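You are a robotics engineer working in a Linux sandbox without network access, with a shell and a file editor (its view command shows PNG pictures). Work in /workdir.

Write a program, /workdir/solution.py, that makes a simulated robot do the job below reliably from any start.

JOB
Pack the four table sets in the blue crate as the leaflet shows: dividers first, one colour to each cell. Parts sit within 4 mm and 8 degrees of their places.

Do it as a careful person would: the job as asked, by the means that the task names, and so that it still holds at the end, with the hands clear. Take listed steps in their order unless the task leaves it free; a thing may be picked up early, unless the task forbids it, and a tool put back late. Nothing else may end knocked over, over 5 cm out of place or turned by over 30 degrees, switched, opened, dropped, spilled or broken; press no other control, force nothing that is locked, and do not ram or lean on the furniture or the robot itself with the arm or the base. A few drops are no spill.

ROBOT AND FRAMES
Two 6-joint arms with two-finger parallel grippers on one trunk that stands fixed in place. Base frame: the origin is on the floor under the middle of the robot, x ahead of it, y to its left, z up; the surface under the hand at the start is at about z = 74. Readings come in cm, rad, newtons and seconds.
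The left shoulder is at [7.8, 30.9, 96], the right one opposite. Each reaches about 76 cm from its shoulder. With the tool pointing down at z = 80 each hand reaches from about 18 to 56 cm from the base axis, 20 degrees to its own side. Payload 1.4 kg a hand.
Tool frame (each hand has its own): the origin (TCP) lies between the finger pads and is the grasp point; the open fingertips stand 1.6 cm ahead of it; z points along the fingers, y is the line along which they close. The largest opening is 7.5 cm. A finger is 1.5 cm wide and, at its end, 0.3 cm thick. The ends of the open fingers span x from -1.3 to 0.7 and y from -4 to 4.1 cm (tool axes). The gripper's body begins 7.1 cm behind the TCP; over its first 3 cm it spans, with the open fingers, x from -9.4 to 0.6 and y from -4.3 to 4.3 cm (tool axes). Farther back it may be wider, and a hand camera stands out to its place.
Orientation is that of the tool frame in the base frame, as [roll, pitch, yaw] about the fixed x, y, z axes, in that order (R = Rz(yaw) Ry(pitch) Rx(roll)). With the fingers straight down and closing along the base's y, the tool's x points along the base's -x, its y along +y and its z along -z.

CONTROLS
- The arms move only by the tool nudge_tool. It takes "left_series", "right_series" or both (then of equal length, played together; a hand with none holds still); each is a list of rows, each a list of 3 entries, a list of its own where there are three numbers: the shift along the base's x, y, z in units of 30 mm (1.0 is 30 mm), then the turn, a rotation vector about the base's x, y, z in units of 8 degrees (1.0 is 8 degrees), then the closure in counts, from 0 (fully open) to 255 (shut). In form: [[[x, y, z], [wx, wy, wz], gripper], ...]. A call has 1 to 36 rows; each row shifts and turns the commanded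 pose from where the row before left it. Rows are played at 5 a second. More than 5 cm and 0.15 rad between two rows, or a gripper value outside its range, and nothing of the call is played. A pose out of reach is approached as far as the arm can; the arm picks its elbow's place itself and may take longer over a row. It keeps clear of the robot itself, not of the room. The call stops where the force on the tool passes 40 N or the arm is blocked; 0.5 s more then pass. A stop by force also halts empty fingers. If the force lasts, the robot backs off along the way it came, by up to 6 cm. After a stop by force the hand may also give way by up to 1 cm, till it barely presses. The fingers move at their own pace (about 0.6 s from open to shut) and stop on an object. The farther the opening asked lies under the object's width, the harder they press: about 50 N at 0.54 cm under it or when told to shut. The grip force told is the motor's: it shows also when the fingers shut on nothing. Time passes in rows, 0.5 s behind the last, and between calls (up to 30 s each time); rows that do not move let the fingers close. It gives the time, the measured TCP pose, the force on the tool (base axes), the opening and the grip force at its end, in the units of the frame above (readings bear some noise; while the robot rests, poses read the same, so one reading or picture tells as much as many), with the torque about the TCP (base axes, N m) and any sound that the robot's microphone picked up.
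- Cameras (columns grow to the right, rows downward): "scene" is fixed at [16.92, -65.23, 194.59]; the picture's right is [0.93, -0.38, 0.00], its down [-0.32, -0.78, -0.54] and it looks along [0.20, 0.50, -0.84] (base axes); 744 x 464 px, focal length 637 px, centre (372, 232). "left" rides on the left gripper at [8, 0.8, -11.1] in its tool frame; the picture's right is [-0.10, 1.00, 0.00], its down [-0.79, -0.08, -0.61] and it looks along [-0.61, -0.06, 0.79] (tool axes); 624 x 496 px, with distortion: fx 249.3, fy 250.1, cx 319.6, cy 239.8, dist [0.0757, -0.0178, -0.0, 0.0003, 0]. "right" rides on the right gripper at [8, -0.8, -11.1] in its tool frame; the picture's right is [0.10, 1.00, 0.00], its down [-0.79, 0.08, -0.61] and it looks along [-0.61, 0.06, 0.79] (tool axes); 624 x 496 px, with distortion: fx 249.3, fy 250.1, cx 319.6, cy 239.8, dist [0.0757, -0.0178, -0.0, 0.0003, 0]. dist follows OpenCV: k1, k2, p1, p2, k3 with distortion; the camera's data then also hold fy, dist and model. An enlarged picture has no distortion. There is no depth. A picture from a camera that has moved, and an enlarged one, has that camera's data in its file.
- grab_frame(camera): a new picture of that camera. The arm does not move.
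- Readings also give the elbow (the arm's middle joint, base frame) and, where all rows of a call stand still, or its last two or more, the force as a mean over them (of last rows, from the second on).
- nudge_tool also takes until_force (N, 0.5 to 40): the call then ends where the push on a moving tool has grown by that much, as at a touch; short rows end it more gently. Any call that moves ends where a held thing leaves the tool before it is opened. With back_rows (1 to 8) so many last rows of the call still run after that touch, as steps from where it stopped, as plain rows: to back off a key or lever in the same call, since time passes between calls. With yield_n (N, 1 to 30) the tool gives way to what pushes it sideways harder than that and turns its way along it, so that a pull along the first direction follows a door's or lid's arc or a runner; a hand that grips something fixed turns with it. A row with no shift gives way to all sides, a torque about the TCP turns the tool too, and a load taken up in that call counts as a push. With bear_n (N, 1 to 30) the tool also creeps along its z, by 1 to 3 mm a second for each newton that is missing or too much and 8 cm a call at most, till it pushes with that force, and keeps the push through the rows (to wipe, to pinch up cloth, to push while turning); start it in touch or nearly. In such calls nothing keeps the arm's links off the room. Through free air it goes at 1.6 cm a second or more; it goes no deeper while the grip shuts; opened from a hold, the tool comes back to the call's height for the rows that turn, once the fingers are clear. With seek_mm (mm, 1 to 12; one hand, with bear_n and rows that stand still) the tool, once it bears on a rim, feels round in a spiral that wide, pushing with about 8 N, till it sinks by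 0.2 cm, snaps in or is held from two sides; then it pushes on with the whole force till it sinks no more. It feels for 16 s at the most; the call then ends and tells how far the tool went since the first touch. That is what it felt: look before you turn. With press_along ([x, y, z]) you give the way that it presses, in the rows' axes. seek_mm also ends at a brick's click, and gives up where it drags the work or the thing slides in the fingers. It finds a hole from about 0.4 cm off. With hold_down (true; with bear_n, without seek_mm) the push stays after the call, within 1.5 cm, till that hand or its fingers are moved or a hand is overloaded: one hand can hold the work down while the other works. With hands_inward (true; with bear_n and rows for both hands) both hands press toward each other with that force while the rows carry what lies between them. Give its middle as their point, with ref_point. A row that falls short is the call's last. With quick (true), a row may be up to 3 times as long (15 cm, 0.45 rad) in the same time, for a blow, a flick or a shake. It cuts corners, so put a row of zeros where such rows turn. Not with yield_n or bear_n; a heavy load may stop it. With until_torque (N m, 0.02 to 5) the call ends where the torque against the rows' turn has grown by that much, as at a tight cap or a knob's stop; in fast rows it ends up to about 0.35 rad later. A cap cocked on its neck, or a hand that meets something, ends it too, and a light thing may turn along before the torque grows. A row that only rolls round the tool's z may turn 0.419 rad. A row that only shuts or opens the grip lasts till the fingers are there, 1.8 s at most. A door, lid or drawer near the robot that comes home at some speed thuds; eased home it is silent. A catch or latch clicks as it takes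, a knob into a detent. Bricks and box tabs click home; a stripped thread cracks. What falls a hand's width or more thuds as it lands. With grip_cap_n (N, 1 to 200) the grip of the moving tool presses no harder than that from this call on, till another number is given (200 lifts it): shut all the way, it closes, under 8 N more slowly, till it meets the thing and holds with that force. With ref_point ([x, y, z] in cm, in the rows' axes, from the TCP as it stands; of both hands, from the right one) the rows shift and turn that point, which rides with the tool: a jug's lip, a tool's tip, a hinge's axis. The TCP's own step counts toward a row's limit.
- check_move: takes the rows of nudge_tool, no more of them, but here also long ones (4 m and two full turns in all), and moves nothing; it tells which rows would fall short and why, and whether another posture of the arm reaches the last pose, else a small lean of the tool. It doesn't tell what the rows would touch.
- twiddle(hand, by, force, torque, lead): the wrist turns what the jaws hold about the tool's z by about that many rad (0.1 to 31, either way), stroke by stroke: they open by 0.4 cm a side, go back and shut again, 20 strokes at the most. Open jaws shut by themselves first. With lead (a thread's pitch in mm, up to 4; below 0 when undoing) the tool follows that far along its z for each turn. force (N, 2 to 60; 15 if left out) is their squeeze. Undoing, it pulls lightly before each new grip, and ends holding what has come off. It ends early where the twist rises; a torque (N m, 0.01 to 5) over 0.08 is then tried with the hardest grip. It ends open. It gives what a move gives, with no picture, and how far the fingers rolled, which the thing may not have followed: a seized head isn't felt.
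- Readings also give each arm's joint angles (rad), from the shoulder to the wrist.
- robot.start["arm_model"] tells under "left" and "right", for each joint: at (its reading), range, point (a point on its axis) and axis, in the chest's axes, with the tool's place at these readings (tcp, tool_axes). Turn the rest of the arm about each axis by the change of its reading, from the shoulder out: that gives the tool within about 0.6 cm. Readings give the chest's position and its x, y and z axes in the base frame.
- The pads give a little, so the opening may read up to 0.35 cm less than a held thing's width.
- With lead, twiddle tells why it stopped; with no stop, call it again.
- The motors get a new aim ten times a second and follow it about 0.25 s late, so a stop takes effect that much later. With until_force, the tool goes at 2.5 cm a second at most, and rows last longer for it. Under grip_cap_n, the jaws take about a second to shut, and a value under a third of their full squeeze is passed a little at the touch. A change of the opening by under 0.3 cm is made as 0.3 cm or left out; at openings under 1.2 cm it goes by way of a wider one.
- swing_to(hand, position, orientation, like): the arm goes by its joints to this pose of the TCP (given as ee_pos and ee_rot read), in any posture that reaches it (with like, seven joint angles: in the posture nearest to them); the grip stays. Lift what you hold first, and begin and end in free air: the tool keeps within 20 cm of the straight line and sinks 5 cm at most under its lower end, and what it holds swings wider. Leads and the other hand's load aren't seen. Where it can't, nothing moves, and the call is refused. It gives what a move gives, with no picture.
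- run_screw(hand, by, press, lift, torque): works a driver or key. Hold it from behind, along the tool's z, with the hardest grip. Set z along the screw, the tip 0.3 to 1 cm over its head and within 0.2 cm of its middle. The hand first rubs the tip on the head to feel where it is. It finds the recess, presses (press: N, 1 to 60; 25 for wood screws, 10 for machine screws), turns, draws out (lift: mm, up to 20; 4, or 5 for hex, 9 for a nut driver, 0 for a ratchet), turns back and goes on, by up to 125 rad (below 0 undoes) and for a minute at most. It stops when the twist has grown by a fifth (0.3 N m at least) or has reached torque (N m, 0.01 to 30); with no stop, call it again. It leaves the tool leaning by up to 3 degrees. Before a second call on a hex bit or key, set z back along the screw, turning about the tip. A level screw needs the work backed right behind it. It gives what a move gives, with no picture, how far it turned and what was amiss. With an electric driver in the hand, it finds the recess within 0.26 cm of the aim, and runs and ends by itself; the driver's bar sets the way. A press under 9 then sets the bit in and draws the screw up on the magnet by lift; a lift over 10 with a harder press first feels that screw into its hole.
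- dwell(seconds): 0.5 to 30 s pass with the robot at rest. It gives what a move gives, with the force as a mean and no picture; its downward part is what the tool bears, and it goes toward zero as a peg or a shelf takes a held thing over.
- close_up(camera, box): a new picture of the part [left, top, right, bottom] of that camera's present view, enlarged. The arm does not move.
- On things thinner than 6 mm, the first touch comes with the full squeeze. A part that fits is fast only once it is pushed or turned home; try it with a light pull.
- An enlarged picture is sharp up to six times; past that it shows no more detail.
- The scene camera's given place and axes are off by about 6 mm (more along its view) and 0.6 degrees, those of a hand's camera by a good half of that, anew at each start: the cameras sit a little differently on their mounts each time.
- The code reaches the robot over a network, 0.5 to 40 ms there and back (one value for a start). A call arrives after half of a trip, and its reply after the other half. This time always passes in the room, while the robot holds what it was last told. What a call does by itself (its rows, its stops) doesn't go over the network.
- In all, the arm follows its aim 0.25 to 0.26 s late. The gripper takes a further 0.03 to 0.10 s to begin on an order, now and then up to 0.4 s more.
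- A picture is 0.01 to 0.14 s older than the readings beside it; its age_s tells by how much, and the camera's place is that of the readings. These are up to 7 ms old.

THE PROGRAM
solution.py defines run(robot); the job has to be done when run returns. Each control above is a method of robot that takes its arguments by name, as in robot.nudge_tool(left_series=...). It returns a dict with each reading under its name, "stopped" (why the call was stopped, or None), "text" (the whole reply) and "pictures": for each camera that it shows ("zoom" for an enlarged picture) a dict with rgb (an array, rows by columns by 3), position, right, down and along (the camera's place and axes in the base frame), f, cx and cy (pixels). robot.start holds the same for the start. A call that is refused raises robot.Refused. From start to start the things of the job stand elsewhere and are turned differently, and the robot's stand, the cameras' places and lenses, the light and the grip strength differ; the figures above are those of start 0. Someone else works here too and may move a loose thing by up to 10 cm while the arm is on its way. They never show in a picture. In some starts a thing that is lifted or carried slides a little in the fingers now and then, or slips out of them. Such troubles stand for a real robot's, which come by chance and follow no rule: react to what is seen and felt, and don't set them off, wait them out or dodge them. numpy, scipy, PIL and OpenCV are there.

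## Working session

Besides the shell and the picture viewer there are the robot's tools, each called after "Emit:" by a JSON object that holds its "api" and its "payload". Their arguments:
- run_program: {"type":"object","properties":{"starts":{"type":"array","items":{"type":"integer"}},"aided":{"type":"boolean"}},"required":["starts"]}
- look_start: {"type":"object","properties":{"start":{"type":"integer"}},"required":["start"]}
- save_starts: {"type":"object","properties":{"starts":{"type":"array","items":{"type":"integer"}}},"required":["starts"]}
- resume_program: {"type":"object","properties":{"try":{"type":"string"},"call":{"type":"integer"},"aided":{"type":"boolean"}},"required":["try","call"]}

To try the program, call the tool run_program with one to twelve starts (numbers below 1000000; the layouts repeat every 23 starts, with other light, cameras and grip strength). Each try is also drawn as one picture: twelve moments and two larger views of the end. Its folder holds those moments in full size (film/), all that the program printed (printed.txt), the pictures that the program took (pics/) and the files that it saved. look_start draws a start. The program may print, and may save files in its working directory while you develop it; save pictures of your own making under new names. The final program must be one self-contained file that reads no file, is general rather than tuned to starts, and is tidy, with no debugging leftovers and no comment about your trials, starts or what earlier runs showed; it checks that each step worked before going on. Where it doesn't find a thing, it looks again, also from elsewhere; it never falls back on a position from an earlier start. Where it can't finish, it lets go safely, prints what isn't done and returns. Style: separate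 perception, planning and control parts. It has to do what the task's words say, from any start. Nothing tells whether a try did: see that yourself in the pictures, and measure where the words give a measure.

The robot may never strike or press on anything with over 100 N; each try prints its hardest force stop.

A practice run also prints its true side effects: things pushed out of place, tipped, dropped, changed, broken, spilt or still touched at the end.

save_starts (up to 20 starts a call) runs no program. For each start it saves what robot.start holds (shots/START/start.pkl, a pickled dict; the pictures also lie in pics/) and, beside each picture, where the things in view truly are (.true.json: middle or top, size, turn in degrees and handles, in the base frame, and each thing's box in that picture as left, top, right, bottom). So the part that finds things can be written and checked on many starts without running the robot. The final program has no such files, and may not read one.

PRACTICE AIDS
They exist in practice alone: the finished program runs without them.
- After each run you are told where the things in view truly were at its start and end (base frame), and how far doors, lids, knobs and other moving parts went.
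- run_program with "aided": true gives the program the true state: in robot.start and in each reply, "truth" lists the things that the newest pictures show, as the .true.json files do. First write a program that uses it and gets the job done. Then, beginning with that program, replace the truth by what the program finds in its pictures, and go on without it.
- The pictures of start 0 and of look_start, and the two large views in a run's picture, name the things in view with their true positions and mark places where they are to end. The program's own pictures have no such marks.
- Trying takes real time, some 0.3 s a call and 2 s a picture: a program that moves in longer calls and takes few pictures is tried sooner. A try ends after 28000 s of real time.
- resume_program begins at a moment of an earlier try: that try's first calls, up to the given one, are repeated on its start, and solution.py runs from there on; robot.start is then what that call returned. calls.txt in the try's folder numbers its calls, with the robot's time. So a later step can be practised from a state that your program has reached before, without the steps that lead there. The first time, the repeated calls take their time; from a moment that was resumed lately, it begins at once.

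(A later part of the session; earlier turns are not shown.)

View /workdir/dev/a.png

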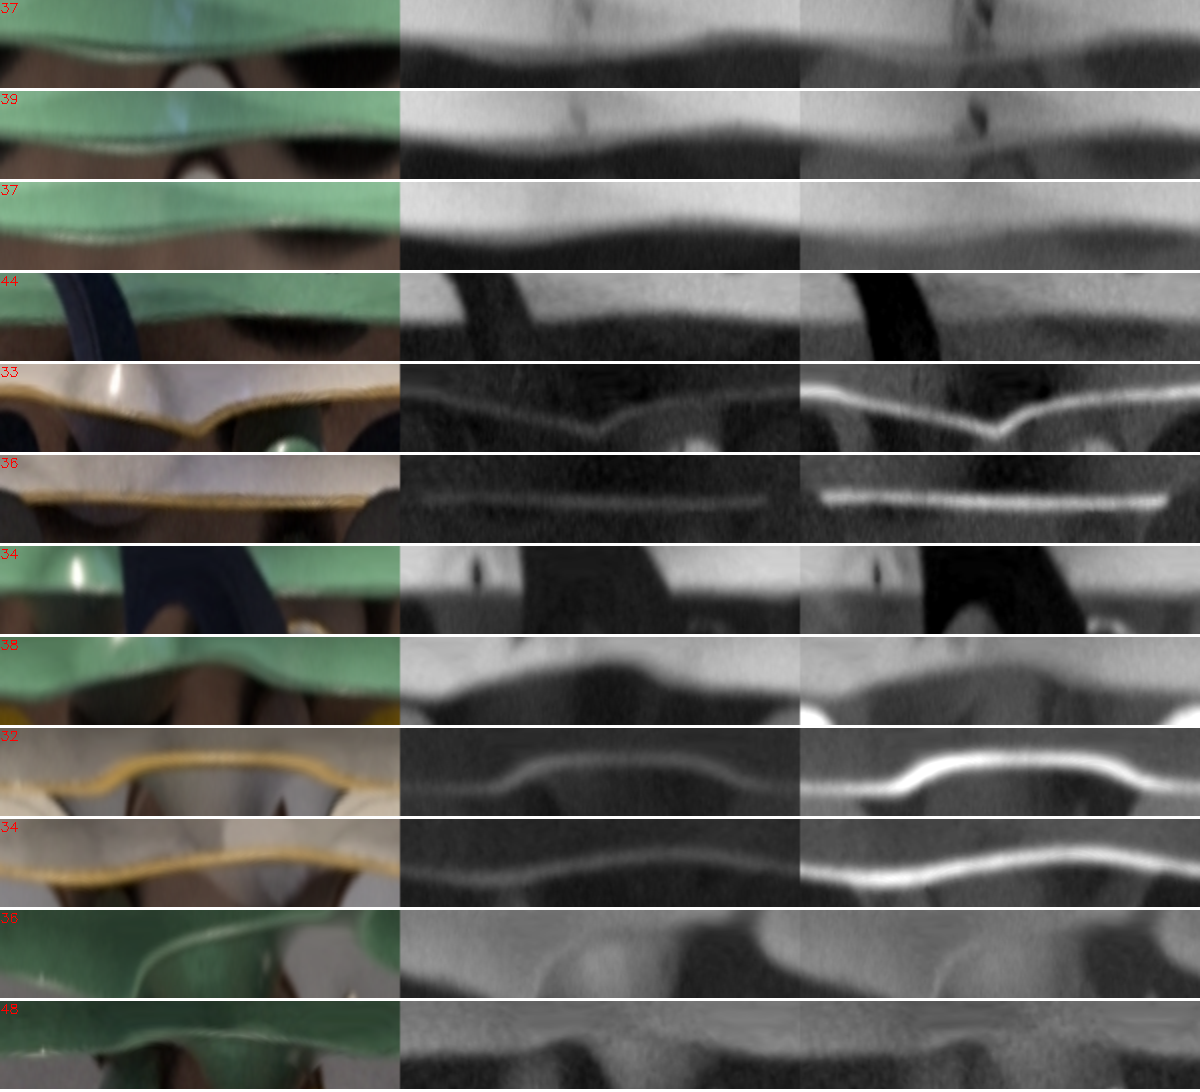

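```bash
cd /workdir; ls; ls dev runs; cat dev/lib0.py
```

```text
dev
pics
runs
shots
solution.py
start0
dev:
T11.npy
V.pkl
a.png
an.py
b.png
cal.pkl
cal.py
cal2.py
geo.py
geo2.py
geo3.py
geo4.py
geo5.py
k0.py
leaf.py
leaflet.png
lib0.py
sheet.py
sheet0.png
sheet1.png
tile.py
tmp_3_01.png
tmp_3_02.png
tmp_3_03.png
tmp_3_04.png
tmp_3_05.png
tmp_3_06.png
tmp_3_07.png
tmp_3_08.png
tmp_3_09.png
tmp_3_10.png
tmp_3_11.png
tmp_3_12.png
tmp_3_13.png
tmp_3_14.png
tmp_3_15.png
tmp_3_16.png
tmp_3_17.png
tmp_3_18.png
tmp_3_19.png
tmp_3_20.png
tmp_3_21.png
tmp_3_22.png
tmp_3_23.png
tmp_3_24.png
tmp_3_25.png
tmp_3_26.png
tmp_3_27.png
tmp_3_28.png
tmp_3_29.png
tmp_3_30.png
tmp_3_31.png
tmp_3_32.png
tmp_3_33.png
tmp_3_34.png
tmp_3_35.png
tmp_3_36.png
tmp_3_37.png
tmp_3_38.png
tmp_3_39.png
tmp_3_40.png
tmp_3_41.png
tmp_3_42.png
tmp_3_43.png
tmp_3_44.png
tmp_3_45.png
tmp_3_46.png
tmp_6_01.png
tmp_6_02.png
tmp_6_03.png
tmp_6_04.png
tmp_6_05.png
tmp_6_06.png
tmp_6_07.png
tmp_6_08.png
tmp_6_09.png
tmp_6_10.png
tmp_6_11.png
tmp_6_12.png
tmp_6_13.png
tmp_6_14.png
tmp_6_15.png
tmp_6_16.png
tmp_6_17.png
tmp_6_18.png
tmp_6_19.png
tmp_6_20.png
tmp_6_21.png
tmp_6_22.png
tmp_6_23.png
tmp_6_24.png
tmp_6_25.png
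tmp_6_26.png
tmp_6_27.png
tmp_6_28.png
tmp_6_29.png
tmp_6_30.png
tmp_6_31.png
tmp_6_32.png
tmp_6_33.png
tmp_6_34.png
tmp_6_35.png
tmp_6_36.png
tmp_6_37.png
tmp_6_38.png
tmp_6_39.png
tmp_6_40.png
tmp_6_41.png
tmp_6_42.png
tmp_6_43.png
tmp_6_44.png
tmp_6_45.png
tmp_6_46.png
unw.py
vis0.py

runs:
002_start1
004_start11
005_start11
006_start11
007_start11
008_start3
008_start6
import time, pickle
import numpy as np
from scipy.spatial.transform import Rotation as Ro
np.set_printoptions(precision=3,suppress=True,linewidth=170)
DOWN=np.diag([-1.,1,-1])
def rz(d): return Ro.from_euler('z',d,degrees=True).as_matrix()
def ry(d): return Ro.from_euler('y',d,degrees=True).as_matrix()
def rx(d): return Ro.from_euler('x',d,degrees=True).as_matrix()
def proj(p,P):
    d=np.array(P)-p['position']
    z=d@p['along']
    return np.array([p['cx']+p['f']*(d@p['right'])/z,p['cy']+p['f']*(d@p['down'])/z])
class Bot:
    def __init__(s,robot):
        s.r=robot; s.last=robot.start; s.log=[]
        s.cmd={h:s.pose(h) for h in ('left','right')}
        s.g={'left':0,'right':0}
        s.scene=robot.start['pictures'].get('scene')
    def pose(s,h):
        return np.array(s.last[h+'_ee_pos']),Ro.from_euler('xyz',s.last[h+'_ee_rot']).as_matrix()
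    def call(s,name,**k):
        t=time.time(); r=getattr(s.r,name)(**k); dt=time.time()-t
        if 'left_ee_pos' in r: s.last=r
        e={a:b for a,b in r.items() if a!='pictures'}
        e['pictures']={c:{a:b for a,b in p.items() if a!='rgb'} for c,p in r.get('pictures',{}).items()}
        s.log.append((name,k,e,dt,dict(s.cmd)))
        return r
    def save(s): pickle.dump(s.log,open('log.pkl','wb'))
    def move(s,h,p=None,R=None,g=None,step=3.,hold=0,**k):
        p0,R0=s.cmd[h]
        p=p0 if p is None else np.array(p,float); R=R0 if R is None else R
        if g is not None: s.g[h]=g
        w=Ro.from_matrix(R@R0.T).as_rotvec()
        n=int(max(1,np.ceil(np.linalg.norm(p-p0)/step),np.ceil(np.linalg.norm(w)/0.13)))
        rows=[[((p-p0)/n/3).tolist(),(w/n/np.radians(8)).tolist(),s.g[h]]]*n+[[[0,0,0],[0,0,0],s.g[h]]]*hold
        s.cmd[h]=(p,R)
        for i in range(0,len(rows),36):
            r=s.call('nudge_tool',**{h+'_series':rows[i:i+36]},**k)
        q,Q=s.pose(h)
        print(len(s.log),h,'cmd',p,'err',q-p,np.degrees(Ro.from_matrix(Q@R.T).as_rotvec()),'F',r[h+'_force'],'gap',r[h+'_finger_gap'],r[h+'_finger_force'],r['stopped'],'t',r['time'],'rt %.2f'%s.log[-1][3],list(r['pictures']))
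        return r
    def zoom(s,P,half):
        c=proj(s.scene,P); z=(np.array(P)-s.scene['position'])@s.scene['along']
        hh=max(half*s.scene['f']/z,38.7); hw=hh*744/464
        c=np.clip(c,[hw,hh],[744-hw,464-hh])
        return s.call('close_up',camera='scene',box=[c[0]-hw,c[1]-hh,c[0]+hw,c[1]+hh])
SIDE={'left':1,'right':-1}
L1=26.4;L2=np.hypot(24.5,6);A2=np.arctan2(6,24.5);L3=7.4;WT=np.array([4.4,0,16.63])
RT0=np.array([[0,0,1.],[0,1,0],[-1,0,0]])
def R_(a,t): return Ro.from_rotvec(np.eye(3)[a]*t).as_matrix()
def fk(h,q):
    s=SIDE[h]
    R=R_(2,-s*q[0]); p=np.array([6,30*s,96.])+R@[2,0,0]
    R=R@R_(1,q[1]); p=p+R@[0,0,L1]
    R=R@R_(1,q[2]-np.pi/2); p=p+R@[24.5,0,6]
    R=R@R_(1,q[3]); p=p+R@[L3,0,0]
    R=R@R_(2,s*(q[4]-np.pi/2))@R_(0,-s*q[5])@RT0
    return p+R@WT,R
def ik(h,p,R):
    s=SIDE[h]
    W=p-R@WT-[6,30*s,96.]
    az=np.arctan2(W[1],W[0]); Q=R_(2,-az)@R; z=Q[:,2]
    b=np.arcsin(z[1]); pit=np.arctan2(-z[2],z[0])
    r=np.hypot(W[0],W[1])-2-L3*np.cos(pit); zz=W[2]+L3*np.sin(pit)
    d=np.hypot(r,zz)
    c=(d*d-L1*L1-L2*L2)/(2*L1*L2)
    if abs(c)>1: return None
    e=np.arccos(c)
    q1=np.arctan2(r,zz)-np.arctan2(L2*np.sin(e),L1+L2*np.cos(e))
    q2=e+A2
    q3=pit-q1-q2+np.pi/2
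    M=(R_(1,pit)@R_(2,b)).T@Q@RT0.T
    return np.array([-s*az,q1,q2,q3,np.pi/2+s*b,-s*np.arctan2(M[2,1],M[1,1])])
LO=np.array([-2.583,-1.536,0.035,-1.536,0.035,-2.059]);HI=np.array([3.019,2.059,3.054,1.536,3.107,2.059])
def q6(r,h): return np.delete(np.array(r[h+'_joint angles']),2)
CAMP={'left':np.array([8,.8,-11.1]),'right':np.array([8,-.8,-11.1])}
def handcam(b,h):
    p0=b.r.start['pictures'][h]; R0=Ro.from_euler('xyz',b.r.start[h+'_ee_rot']).as_matrix()
    p,R=b.pose(h); D=R@R0.T
    return dict(position=p+R@CAMP[h],right=D@p0['right'],down=D@p0['down'],along=D@p0['along'],f=p0['f'],cx=p0['cx'],cy=p0['cy'])
def hzoom(b,h,P,k):
    c=proj(handcam(b,h),P); hw,hh=312/k,248/k
    c=np.clip(c,[hw,hh],[624-hw,496-hh])
    return b.call('close_up',camera=h,box=[c[0]-hw,c[1]-hh,c[0]+hw,c[1]+hh])
def jrows(b,h,qs,g=None):
    p0,R0=b.cmd[h]; rows=[]
    if g is not None: b.g[h]=g
    for q in qs:
        p,R=fk(h,q)
        rows.append([((p-p0)/3).tolist(),(Ro.from_matrix(R@R0.T).as_rotvec()/np.radians(8)).tolist(),b.g[h]]); p0,R0=p,R
    b.cmd[h]=(p0,R0)
    return rows
def jpath(b,h,q,hold=0):
    q0=ik(h,*b.cmd[h]); n=1
    while True:
        qs=[q0+(q-q0)*i/n for i in range(n+1)]; P=[fk(h,x) for x in qs]
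        if all(np.linalg.norm(P[i+1][0]-P[i][0])<4 and Ro.from_matrix(P[i+1][1]@P[i][1].T).magnitude()<0.14 for i in range(n)): break
        n+=1
    return qs[1:]+[q]*hold
def jmove(b,h,q,hold=0,g=None,**k):
    rows=jrows(b,h,jpath(b,h,q,hold),g)
    for i in range(0,len(rows),36): r=b.call('nudge_tool',**{h+'_series':rows[i:i+36]},**k)
    return r
def sync(b,h,p,R):
    b.cmd[h]=(np.array(p,float),R)
    return b.call('swing_to',hand=h,position=list(map(float,p)),orientation=Ro.from_matrix(R).as_euler('xyz').tolist())
def ok(q,m=0.1): return q is not None and (q>LO+m).all() and (q<HI-m).all() and q[2]>0.5
```

```bash
cd /workdir; cat dev/vis0.py; cat dev/cal2.py; cat dev/tile.py dev/geo.py
```

```text
import sys,json,glob,cv2
sys.path.insert(0,'/workdir/dev')
from lib0 import *
from scipy.optimize import least_squares
from scipy.ndimage import gaussian_filter1d
def T_(R=np.eye(3),p=(0,0,0)):
    T=np.eye(4);T[:3,:3]=R;T[:3,3]=p;return T
def ex(v): return T_(Ro.from_rotvec(v[3:]).as_matrix(),v[:3])
def lg(T): return np.r_[T[:3,3],Ro.from_matrix(T[:3,:3]).as_rotvec()]
def ap(T,P): return np.asarray(P)@T[:3,:3].T+T[:3,3]
inv=np.linalg.inv
class View:
    def __init__(s,f):
        j=json.load(open(f[:-3]+'json')); s.j=j; s.name=f
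        s.rgb=cv2.imread(f)[:,:,::-1].astype(np.float32)
        R=Ro.from_matrix(np.c_[j['right'],j['down'],j['along']]).as_matrix()
        s.T=T_(R,j['position']); s.f=np.array([j['f'],j.get('fy',j['f'])]); s.c=np.array([j['cx'],j['cy']]); s.d=j.get('dist')
    def pc(s,Pc):
        x=Pc[...,:2]/np.maximum(Pc[...,2:],1e-3)
        if s.d is not None:
            k1,k2,p1,p2,k3=s.d; r2=np.minimum((x**2).sum(-1),3.5); X,Y=x[...,0],x[...,1]
            x=x*(1+k1*r2+k2*r2**2)[...,None]+np.stack([2*p1*X*Y+p2*(r2+2*X*X),p1*(r2+2*Y*Y)+2*p2*X*Y],-1)
        return x*s.f+s.c
    def proj(s,P,T=None): return s.pc(ap(inv(s.T if T is None else T),P))
    def ray(s,u,T=None):
        T=s.T if T is None else T
        u=np.atleast_2d(np.array(u,float))
        if s.d is not None: x=cv2.undistortPointsIter(u[:,None],np.array([[s.f[0],0,s.c[0]],[0,s.f[1],s.c[1]],[0,0,1]]),np.array(s.d),None,None,(1,30,0))[:,0]
        else: x=(u-s.c)/s.f
        return T[:3,3],np.c_[x,np.ones(len(x))]@T[:3,:3].T
    def onplane(s,u,axis,val,T=None):
        o,d=s.ray(u,T); return o+d*((val-o[axis])/d[:,axis])[:,None]
    def samp(s,U): 
        U=U.astype(np.float32); return cv2.remap(s.rgb,U[...,0],U[...,1],cv2.INTER_LINEAR,borderMode=cv2.BORDER_REPLICATE)
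def blue(c):
    R,G,B=c[...,0],c[...,1],c[...,2]
    return np.clip(((B-R)/(B+R+20)+(G-R)/(G+R+20)-0.2)/0.25,0,1)*(B>G*1.15)
def crate_sil(cam,H=13.1,top=4.6,n=40):
    P=[];Tn=[];N=[]
    t=np.linspace(-12.2,12.2,n)
    for a in range(4):
        R=rz(90*a); o=R[:,0]
        z=top if cam@o<H else 0
        P.append(np.c_[np.full(n,H),t,np.full(n,z)]@R.T); Tn.append(np.tile(R[:,1],(n,1)))
    return np.vstack(P),np.vstack(Tn)
def measure(v,T,P,Tn,rng,score,mask=None):
    Pc=ap(inv(T),P); u=v.pc(Pc); t=v.proj(P+Tn*.02,T)-u; t/=np.linalg.norm(t,axis=1)[:,None]+1e-12
    n=np.c_[-t[:,1],t[:,0]]
    H,W=v.rgb.shape[:2]
    s=np.arange(-rng-4,rng+4.01,.5)
    U=u[:,None]+s[None,:,None]*n[:,None]
    U=np.clip(U,-1e4,1e4)
    c=(v.samp(U)+v.samp(U+t[:,None])+v.samp(U-t[:,None]))/3
    sc=score(c); cs=np.cumsum(sc,1); k=7
    step=np.zeros_like(sc); step[:,k:-k]=((cs[:,k:-k]-cs[:,:-2*k])-(cs[:,2*k:]-cs[:,k:-k]))/k
    i=np.argmax(step-0.1*np.abs(s)/rng,1); good=step[np.arange(len(i)),i]>.5
    g=np.linalg.norm(gaussian_filter1d(c,1.2,axis=1,order=1),axis=2)
    w=np.abs(np.arange(len(s))[None]-i[:,None])<=4
    j=np.clip(np.argmax(g*w,1),1,len(s)-2); a=np.arange(len(j))
    d=(g[a,j-1]-g[a,j+1])/(2*(g[a,j-1]-2*g[a,j]+g[a,j+1])-1e-9)
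    m=u+n*(s[j]+.5*np.clip(d,-1,1))[:,None]
    good&=(Pc[:,2]>2)&(m[:,0]>3)&(m[:,0]<W-4)&(m[:,1]>3)&(m[:,1]<H-4)&(np.abs(d)<1)
    if mask is not None:
        mi=np.clip(m,0,[W-1,H-1]).astype(int); good&=~mask[mi[:,1],mi[:,0]]
    return P[good],m[good],n[good]
from vis0 import *
D=pickle.load(open('dev/cal.pkl','rb'))
def chain(h,q):
    s=SIDE[h]; A=[];O=[]
    p=np.array([6,30*s,92.]);A.append(np.array([0,0,-s]));O.append(p)
    R=R_(2,-s*q[0]); p=p+R@[2,0,4];A.append(R[:,1]);O.append(p)
    R=R@R_(1,q[1]); p=p+R@[0,0,L1];A.append(R[:,1]);O.append(p)
    R=R@R_(1,q[2]-np.pi/2); p=p+R@[24.5,0,6];A.append(R[:,1]);O.append(p)
    R=R@R_(1,q[3]); p=p+R@[L3,0,0];A.append(s*R[:,2]);O.append(p)
    R=R@R_(2,s*(q[4]-np.pi/2));A.append(-s*R[:,0]);O.append(p)
    R=R@R_(0,-s*q[5])@RT0
    return np.array(A),np.array(O),T_(R,p+R@WT)
def grav(h,q):
    A,O,T=chain(h,q)
    M=[(1,1.47,(O[1]+O[2])/2),(2,.98,(O[2]+O[3])/2),(3,.47,O[4]),(4,.4,O[4]+3.5*T[:3,2]),(5,.7,O[4]+8*T[:3,2])]
    return np.array([sum(np.cross((c-O[j])/100,[0,0,-9.81*m])@A[j] for k,m,c in M if k>=j) for j in range(6)])
for (run,h),L in D.items():
    for e in L:
        e['q']=ik(h,e['tool'][:3,3],e['tool'][:3,:3]); e['g']=grav(h,e['q']); e['M']=inv(e['tool'])@e['v'].T
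        e['s']=np.clip((e['qc']-e['q'])/[.002,.01,.01,.008,.008,.008],-1,1)
    sig=dict(off=np.full(6,.03),mount=np.r_[.4,.4,.4,.01,.01,.01],sag=np.r_[1e-6,.005,.005,.02,.02,1e-6],base=np.r_[.3,.3,.3,.005,.005,.005],back=np.full(6,.01),gs=np.full(6,.01),scale=np.full(6,.02),sin=np.full(6,.02),cos=np.full(6,.02))
    for use in (['off','mount'],['off','mount','sag'],['off','mount','sag','base'],['off','mount','sag','back'],['off','mount','sag','gs'],['off','mount','sag','scale'],['off','mount','sag','base','back','gs','scale']):
        def pose(e,x):
            P={k:np.zeros(6) for k in sig}; P.update({k:x[6*i:6*i+6]*sig[k] for i,k in enumerate(use)})
            q=e['q']+P['off']+P['sag']*e['g']+P['back']*e['s']+P['gs']*np.tanh(e['g']/.05)+P['scale']*(e['q']-[0,.5,1.5,1,1.57,0])
            B=T_(p=[6,30*SIDE[h],92]); p,R=fk(h,q)
            return B@ex(P['base'])@inv(B)@T_(R,p)@e['M']@ex(P['mount'])
        def f(x): return np.concatenate([((e['v'].proj(e['P'][::3],pose(e,x))-e['m'][::3])*e['n'][::3]).sum(1) for e in L]+[x])
        s=least_squares(f,np.zeros(6*len(use)),loss='soft_l1',max_nfev=15)
        print(run,h,use[2:],'rms px %.2f'%np.sqrt(np.mean(s.fun[:-len(s.x)]**2)),use[-1],s.x[-6:]*sig[use[-1]])
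    for i,k in enumerate(use): print('    ',k,(s.x[6*i:6*i+6]*sig[k]*1000).round(1))
import sys,cv2,numpy as np
out=sys.argv[1]; nc=int(sys.argv[2]); sc=float(sys.argv[3])
ims=[cv2.imread(f) for f in sys.argv[4:]]
H=max(i.shape[0] for i in ims);W=max(i.shape[1] for i in ims)
o=[]
for f,i in zip(sys.argv[4:],ims):
    c=np.zeros((H,W,3),np.uint8);c[:i.shape[0],:i.shape[1]]=i
    if sc!=1:c=cv2.resize(c,None,fx=sc,fy=sc,interpolation=cv2.INTER_AREA if sc<1 else cv2.INTER_CUBIC)
    cv2.putText(c,f.split('/')[-1][:-4],(3,14),0,0.45,(0,255,255),1)
    o.append(c)
while len(o)%nc:o.append(np.zeros_like(o[0]))
cv2.imwrite(out,np.vstack([np.hstack(o[i:i+nc]) for i in range(0,len(o),nc)]))
from vis0 import *
C=np.array([49.5,27,74])
vs=[View(f'runs/004_start11/pics/{n}.png') for n in ('006_zoom','007_zoom','008_zoom')]
def tube(cam,r=.12,n=60):
    P=[];Tn=[];near=[]
    t=np.linspace(-12.2,12.2,n)
    for a in range(4):
        R=rz(90*a); o=R[:,0]
        c=np.c_[np.full(n,13.1-r),t,np.full(n,4.6-r)]@R.T; w=np.cross(c-cam,R[:,1]); w/=np.linalg.norm(w,axis=1)[:,None]; w*=np.sign(w@o)[:,None]
        if cam@o>13: w=np.tile((o*.87+[0,0,.5]),(n,1))
        P.append(c+r*w); Tn.append(np.tile(R[:,1],(n,1))); near+=[cam@o>13]*n
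    return np.vstack(P),np.vstack(Tn),np.array(near)
def drop(c):
    y=c.sum(2); return (y-y.min(1,keepdims=True))/(np.ptp(y,axis=1,keepdims=True)+1)*1.3
T0=inv(T_(p=C))@vs[0].T; x=np.r_[-0.264,0.406,-1,0.014,0.006,0.003]
for rng,sc in ((14,8),(12,3),(8,1),(4,.5)):
    T=T0@ex(x[:6]); P,Tn,nr=tube(T[:3,3]); M=[(v,)+measure(v,T,P[k],Tn[k],rng,fn) for v in vs for k,fn in ((nr,drop),(~nr,blue))]
    f=lambda x:np.concatenate([((v.proj(P,T0@ex(x[:6]))-m)*nn).sum(1)/sc for v,P,m,nn in M]+[x/np.r_[.6,.6,1.2,.01,.01,.01]])
    s=least_squares(f,x,loss='cauchy'); x=s.x
print(x,np.median(abs(s.fun))*sc)
T=T0@ex(x[:6]); np.save('dev/T11.npy',T_(p=C)@T)
def ortho(v,T,c,half,z,px=60,rot=0,grid=.5,F=None):
    n=int(2*half*px); a=(np.arange(n)+.5)/px-half
    X,Y=np.meshgrid(a,-a); P=np.stack([X+c[0],Y+c[1],X*0+z],-1)@rz(rot).T
    if F is not None: P=ap(F,P)
    im=np.clip(v.samp(v.proj(P,T))[:,:,::-1]*1.6,0,255).astype(np.uint8).copy()
    for g in np.arange(np.ceil((c[0]-half)/grid)*grid,c[0]+half,grid):
        u=int((g-c[0]+half)*px); cv2.putText(im,'%g'%g,(u-10,12),0,.35,(0,255,255))
        for h in np.arange(np.ceil((c[1]-half)/grid)*grid,c[1]+half,grid):
            w=int((c[1]+half-h)*px); cv2.circle(im,(u,w),1,(0,255,255),-1); cv2.putText(im,'%g'%h,(2,w+3),0,.35,(0,255,255))
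    return im
if __name__=='__main__':
    a=ortho(vs[1],T,(0,12.3),1.25,4.6,200); b=ortho(vs[2],T,(15.6,0),1.25,3.5,200,-45);b2=ortho(vs[1],T,(15.6,0),1.25,3.5,200,135); c=ortho(vs[2],T,(6.4,-6.4),4.17,.7,60,grid=1)
    c2=ortho(vs[1],T,(-6.4,6.4),4.17,.7,60,grid=1)
    v=View('runs/004_start11/pics/009_zoom.png'); F=T_(np.array([[0,0,1],[1,0,0],[0,1,0]]),[61.2-49.5,-4.4-27,0])
    d=ortho(v,T,(3.5,2),5,-.15,50,grid=1,F=F)
    cv2.imwrite('dev/a.png',np.vstack([np.hstack([a,b,b2]),np.hstack([c,c2,d])]))
```

View /workdir/start0/pics/000_scene.png

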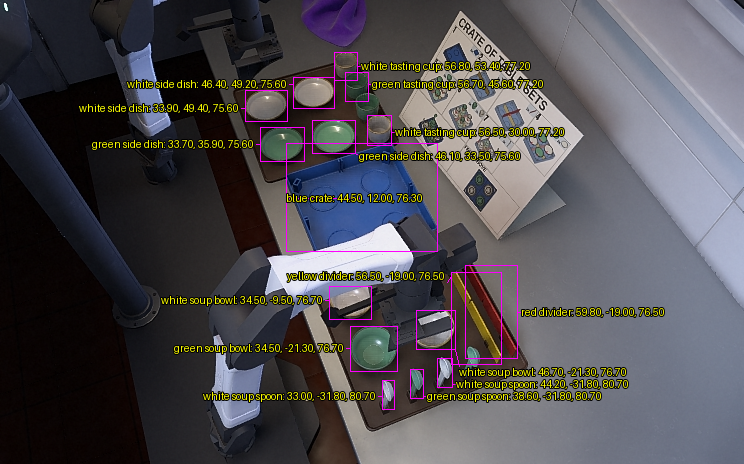

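```bash
cd /workdir; rm dev/tmp_*; ls runs/008_start3/pics | head -20; python3 dev/tile.py dev/a.png 2 1 runs/008_start3/pics/003_*.png runs/008_start3/pics/030_*.png start0/pics/000_left.png start0/pics/000_right.png; cat shots/0/pics/000_scene.true.json | head -c 1500
```

```text
000_left.json
000_left.png
000_right.json
000_right.png
000_scene.json
000_scene.png
007_left.json
007_left.png
018_left.json
018_left.png
024_left.json
024_left.png
036_left.json
036_left.png
042_left.json
042_left.png
054_left.json
054_left.png
060_left.json
060_left.png
{"time_s": 0.0, "things": [{"name": "blue crate", "centre": [44.5, 12.0, 76.3], "size": [26.2, 26.2, 4.6], "yaw": -90.0, "tilt": 0, "foot_top_z": [74.0, 78.6], "box": [286, 143, 437, 251]}, {"name": "yellow divider", "centre": [56.5, -19.0, 76.5], "size": [25.4, 0.3, 4.2], "yaw": -90.0, "tilt": 0, "foot_top_z": [74.4, 78.6], "box": [451, 272, 501, 364]}, {"name": "red divider", "centre": [59.8, -19.0, 76.5], "size": [25.4, 0.3, 4.2], "yaw": -90.0, "tilt": 0, "foot_top_z": [74.4, 78.6], "box": [465, 265, 517, 358]}, {"name": "white side dish", "centre": [33.9, 49.4, 75.6], "size": [10.4, 10.4, 2.4], "yaw": -91.0, "tilt": 0, "foot_top_z": [74.4, 76.8], "box": [245, 90, 287, 121]}, {"name": "white soup bowl", "centre": [34.5, -9.5, 76.7], "size": [9.0, 9.0, 4.7], "yaw": -90.0, "tilt": 0, "foot_top_z": [74.4, 79.1], "box": [329, 286, 371, 319]}, {"name": "white tasting cup", "centre": [56.8, 53.4, 77.2], "size": [5.8, 5.8, 5.6], "yaw": -91.0, "tilt": 0, "foot_top_z": [74.4, 80.0], "box": [334, 52, 357, 80]}, {"name": "white soup spoon", "centre": [33.0, -31.8, 80.7], "size": [3.8, 1.1, 12.6], "yaw": -90.0, "tilt": 2, "foot_top_z": [74.4, 87.0], "box": [382, 380, 394, 409]}, {"name": "green side dish", "centre": [33.7, 35.9, 75.6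], "size": [10.4, 10.4, 2.4], "yaw": -91.0, "tilt": 0, "foot_top_z": [74.4, 76.8], "box": [260, 127, 304, 161]}, {"name": "green soup bowl", "centre": [34.5, -21.3, 76.7], "size": [9.0, 9.0, 4.7], "yaw": -90.0, "tilt": 0, "foot_top_z": [74.4, 79.1], "box":[ WARN:0@0.007] global loadsave.cpp:275 findDecoder imread_('runs/008_start3/pics/003_*.png'): can't open/read file: check file path/integrity
[ WARN:0@0.007] global loadsave.cpp:275 findDecoder imread_('runs/008_start3/pics/030_*.png'): can't open/read file: check file path/integrity
Traceback (most recent call last):
  File "/workdir/dev/tile.py", line 4, in <module>
    H=max(i.shape[0] for i in ims);W=max(i.shape[1] for i in ims)
  File "/workdir/dev/tile.py", line 4, in <genexpr>
    H=max(i.shape[0] for i in ims);W=max(i.shape[1] for i in ims)
          ^^^^^^^
AttributeError: 'NoneType' object has no attribute 'shape'
```

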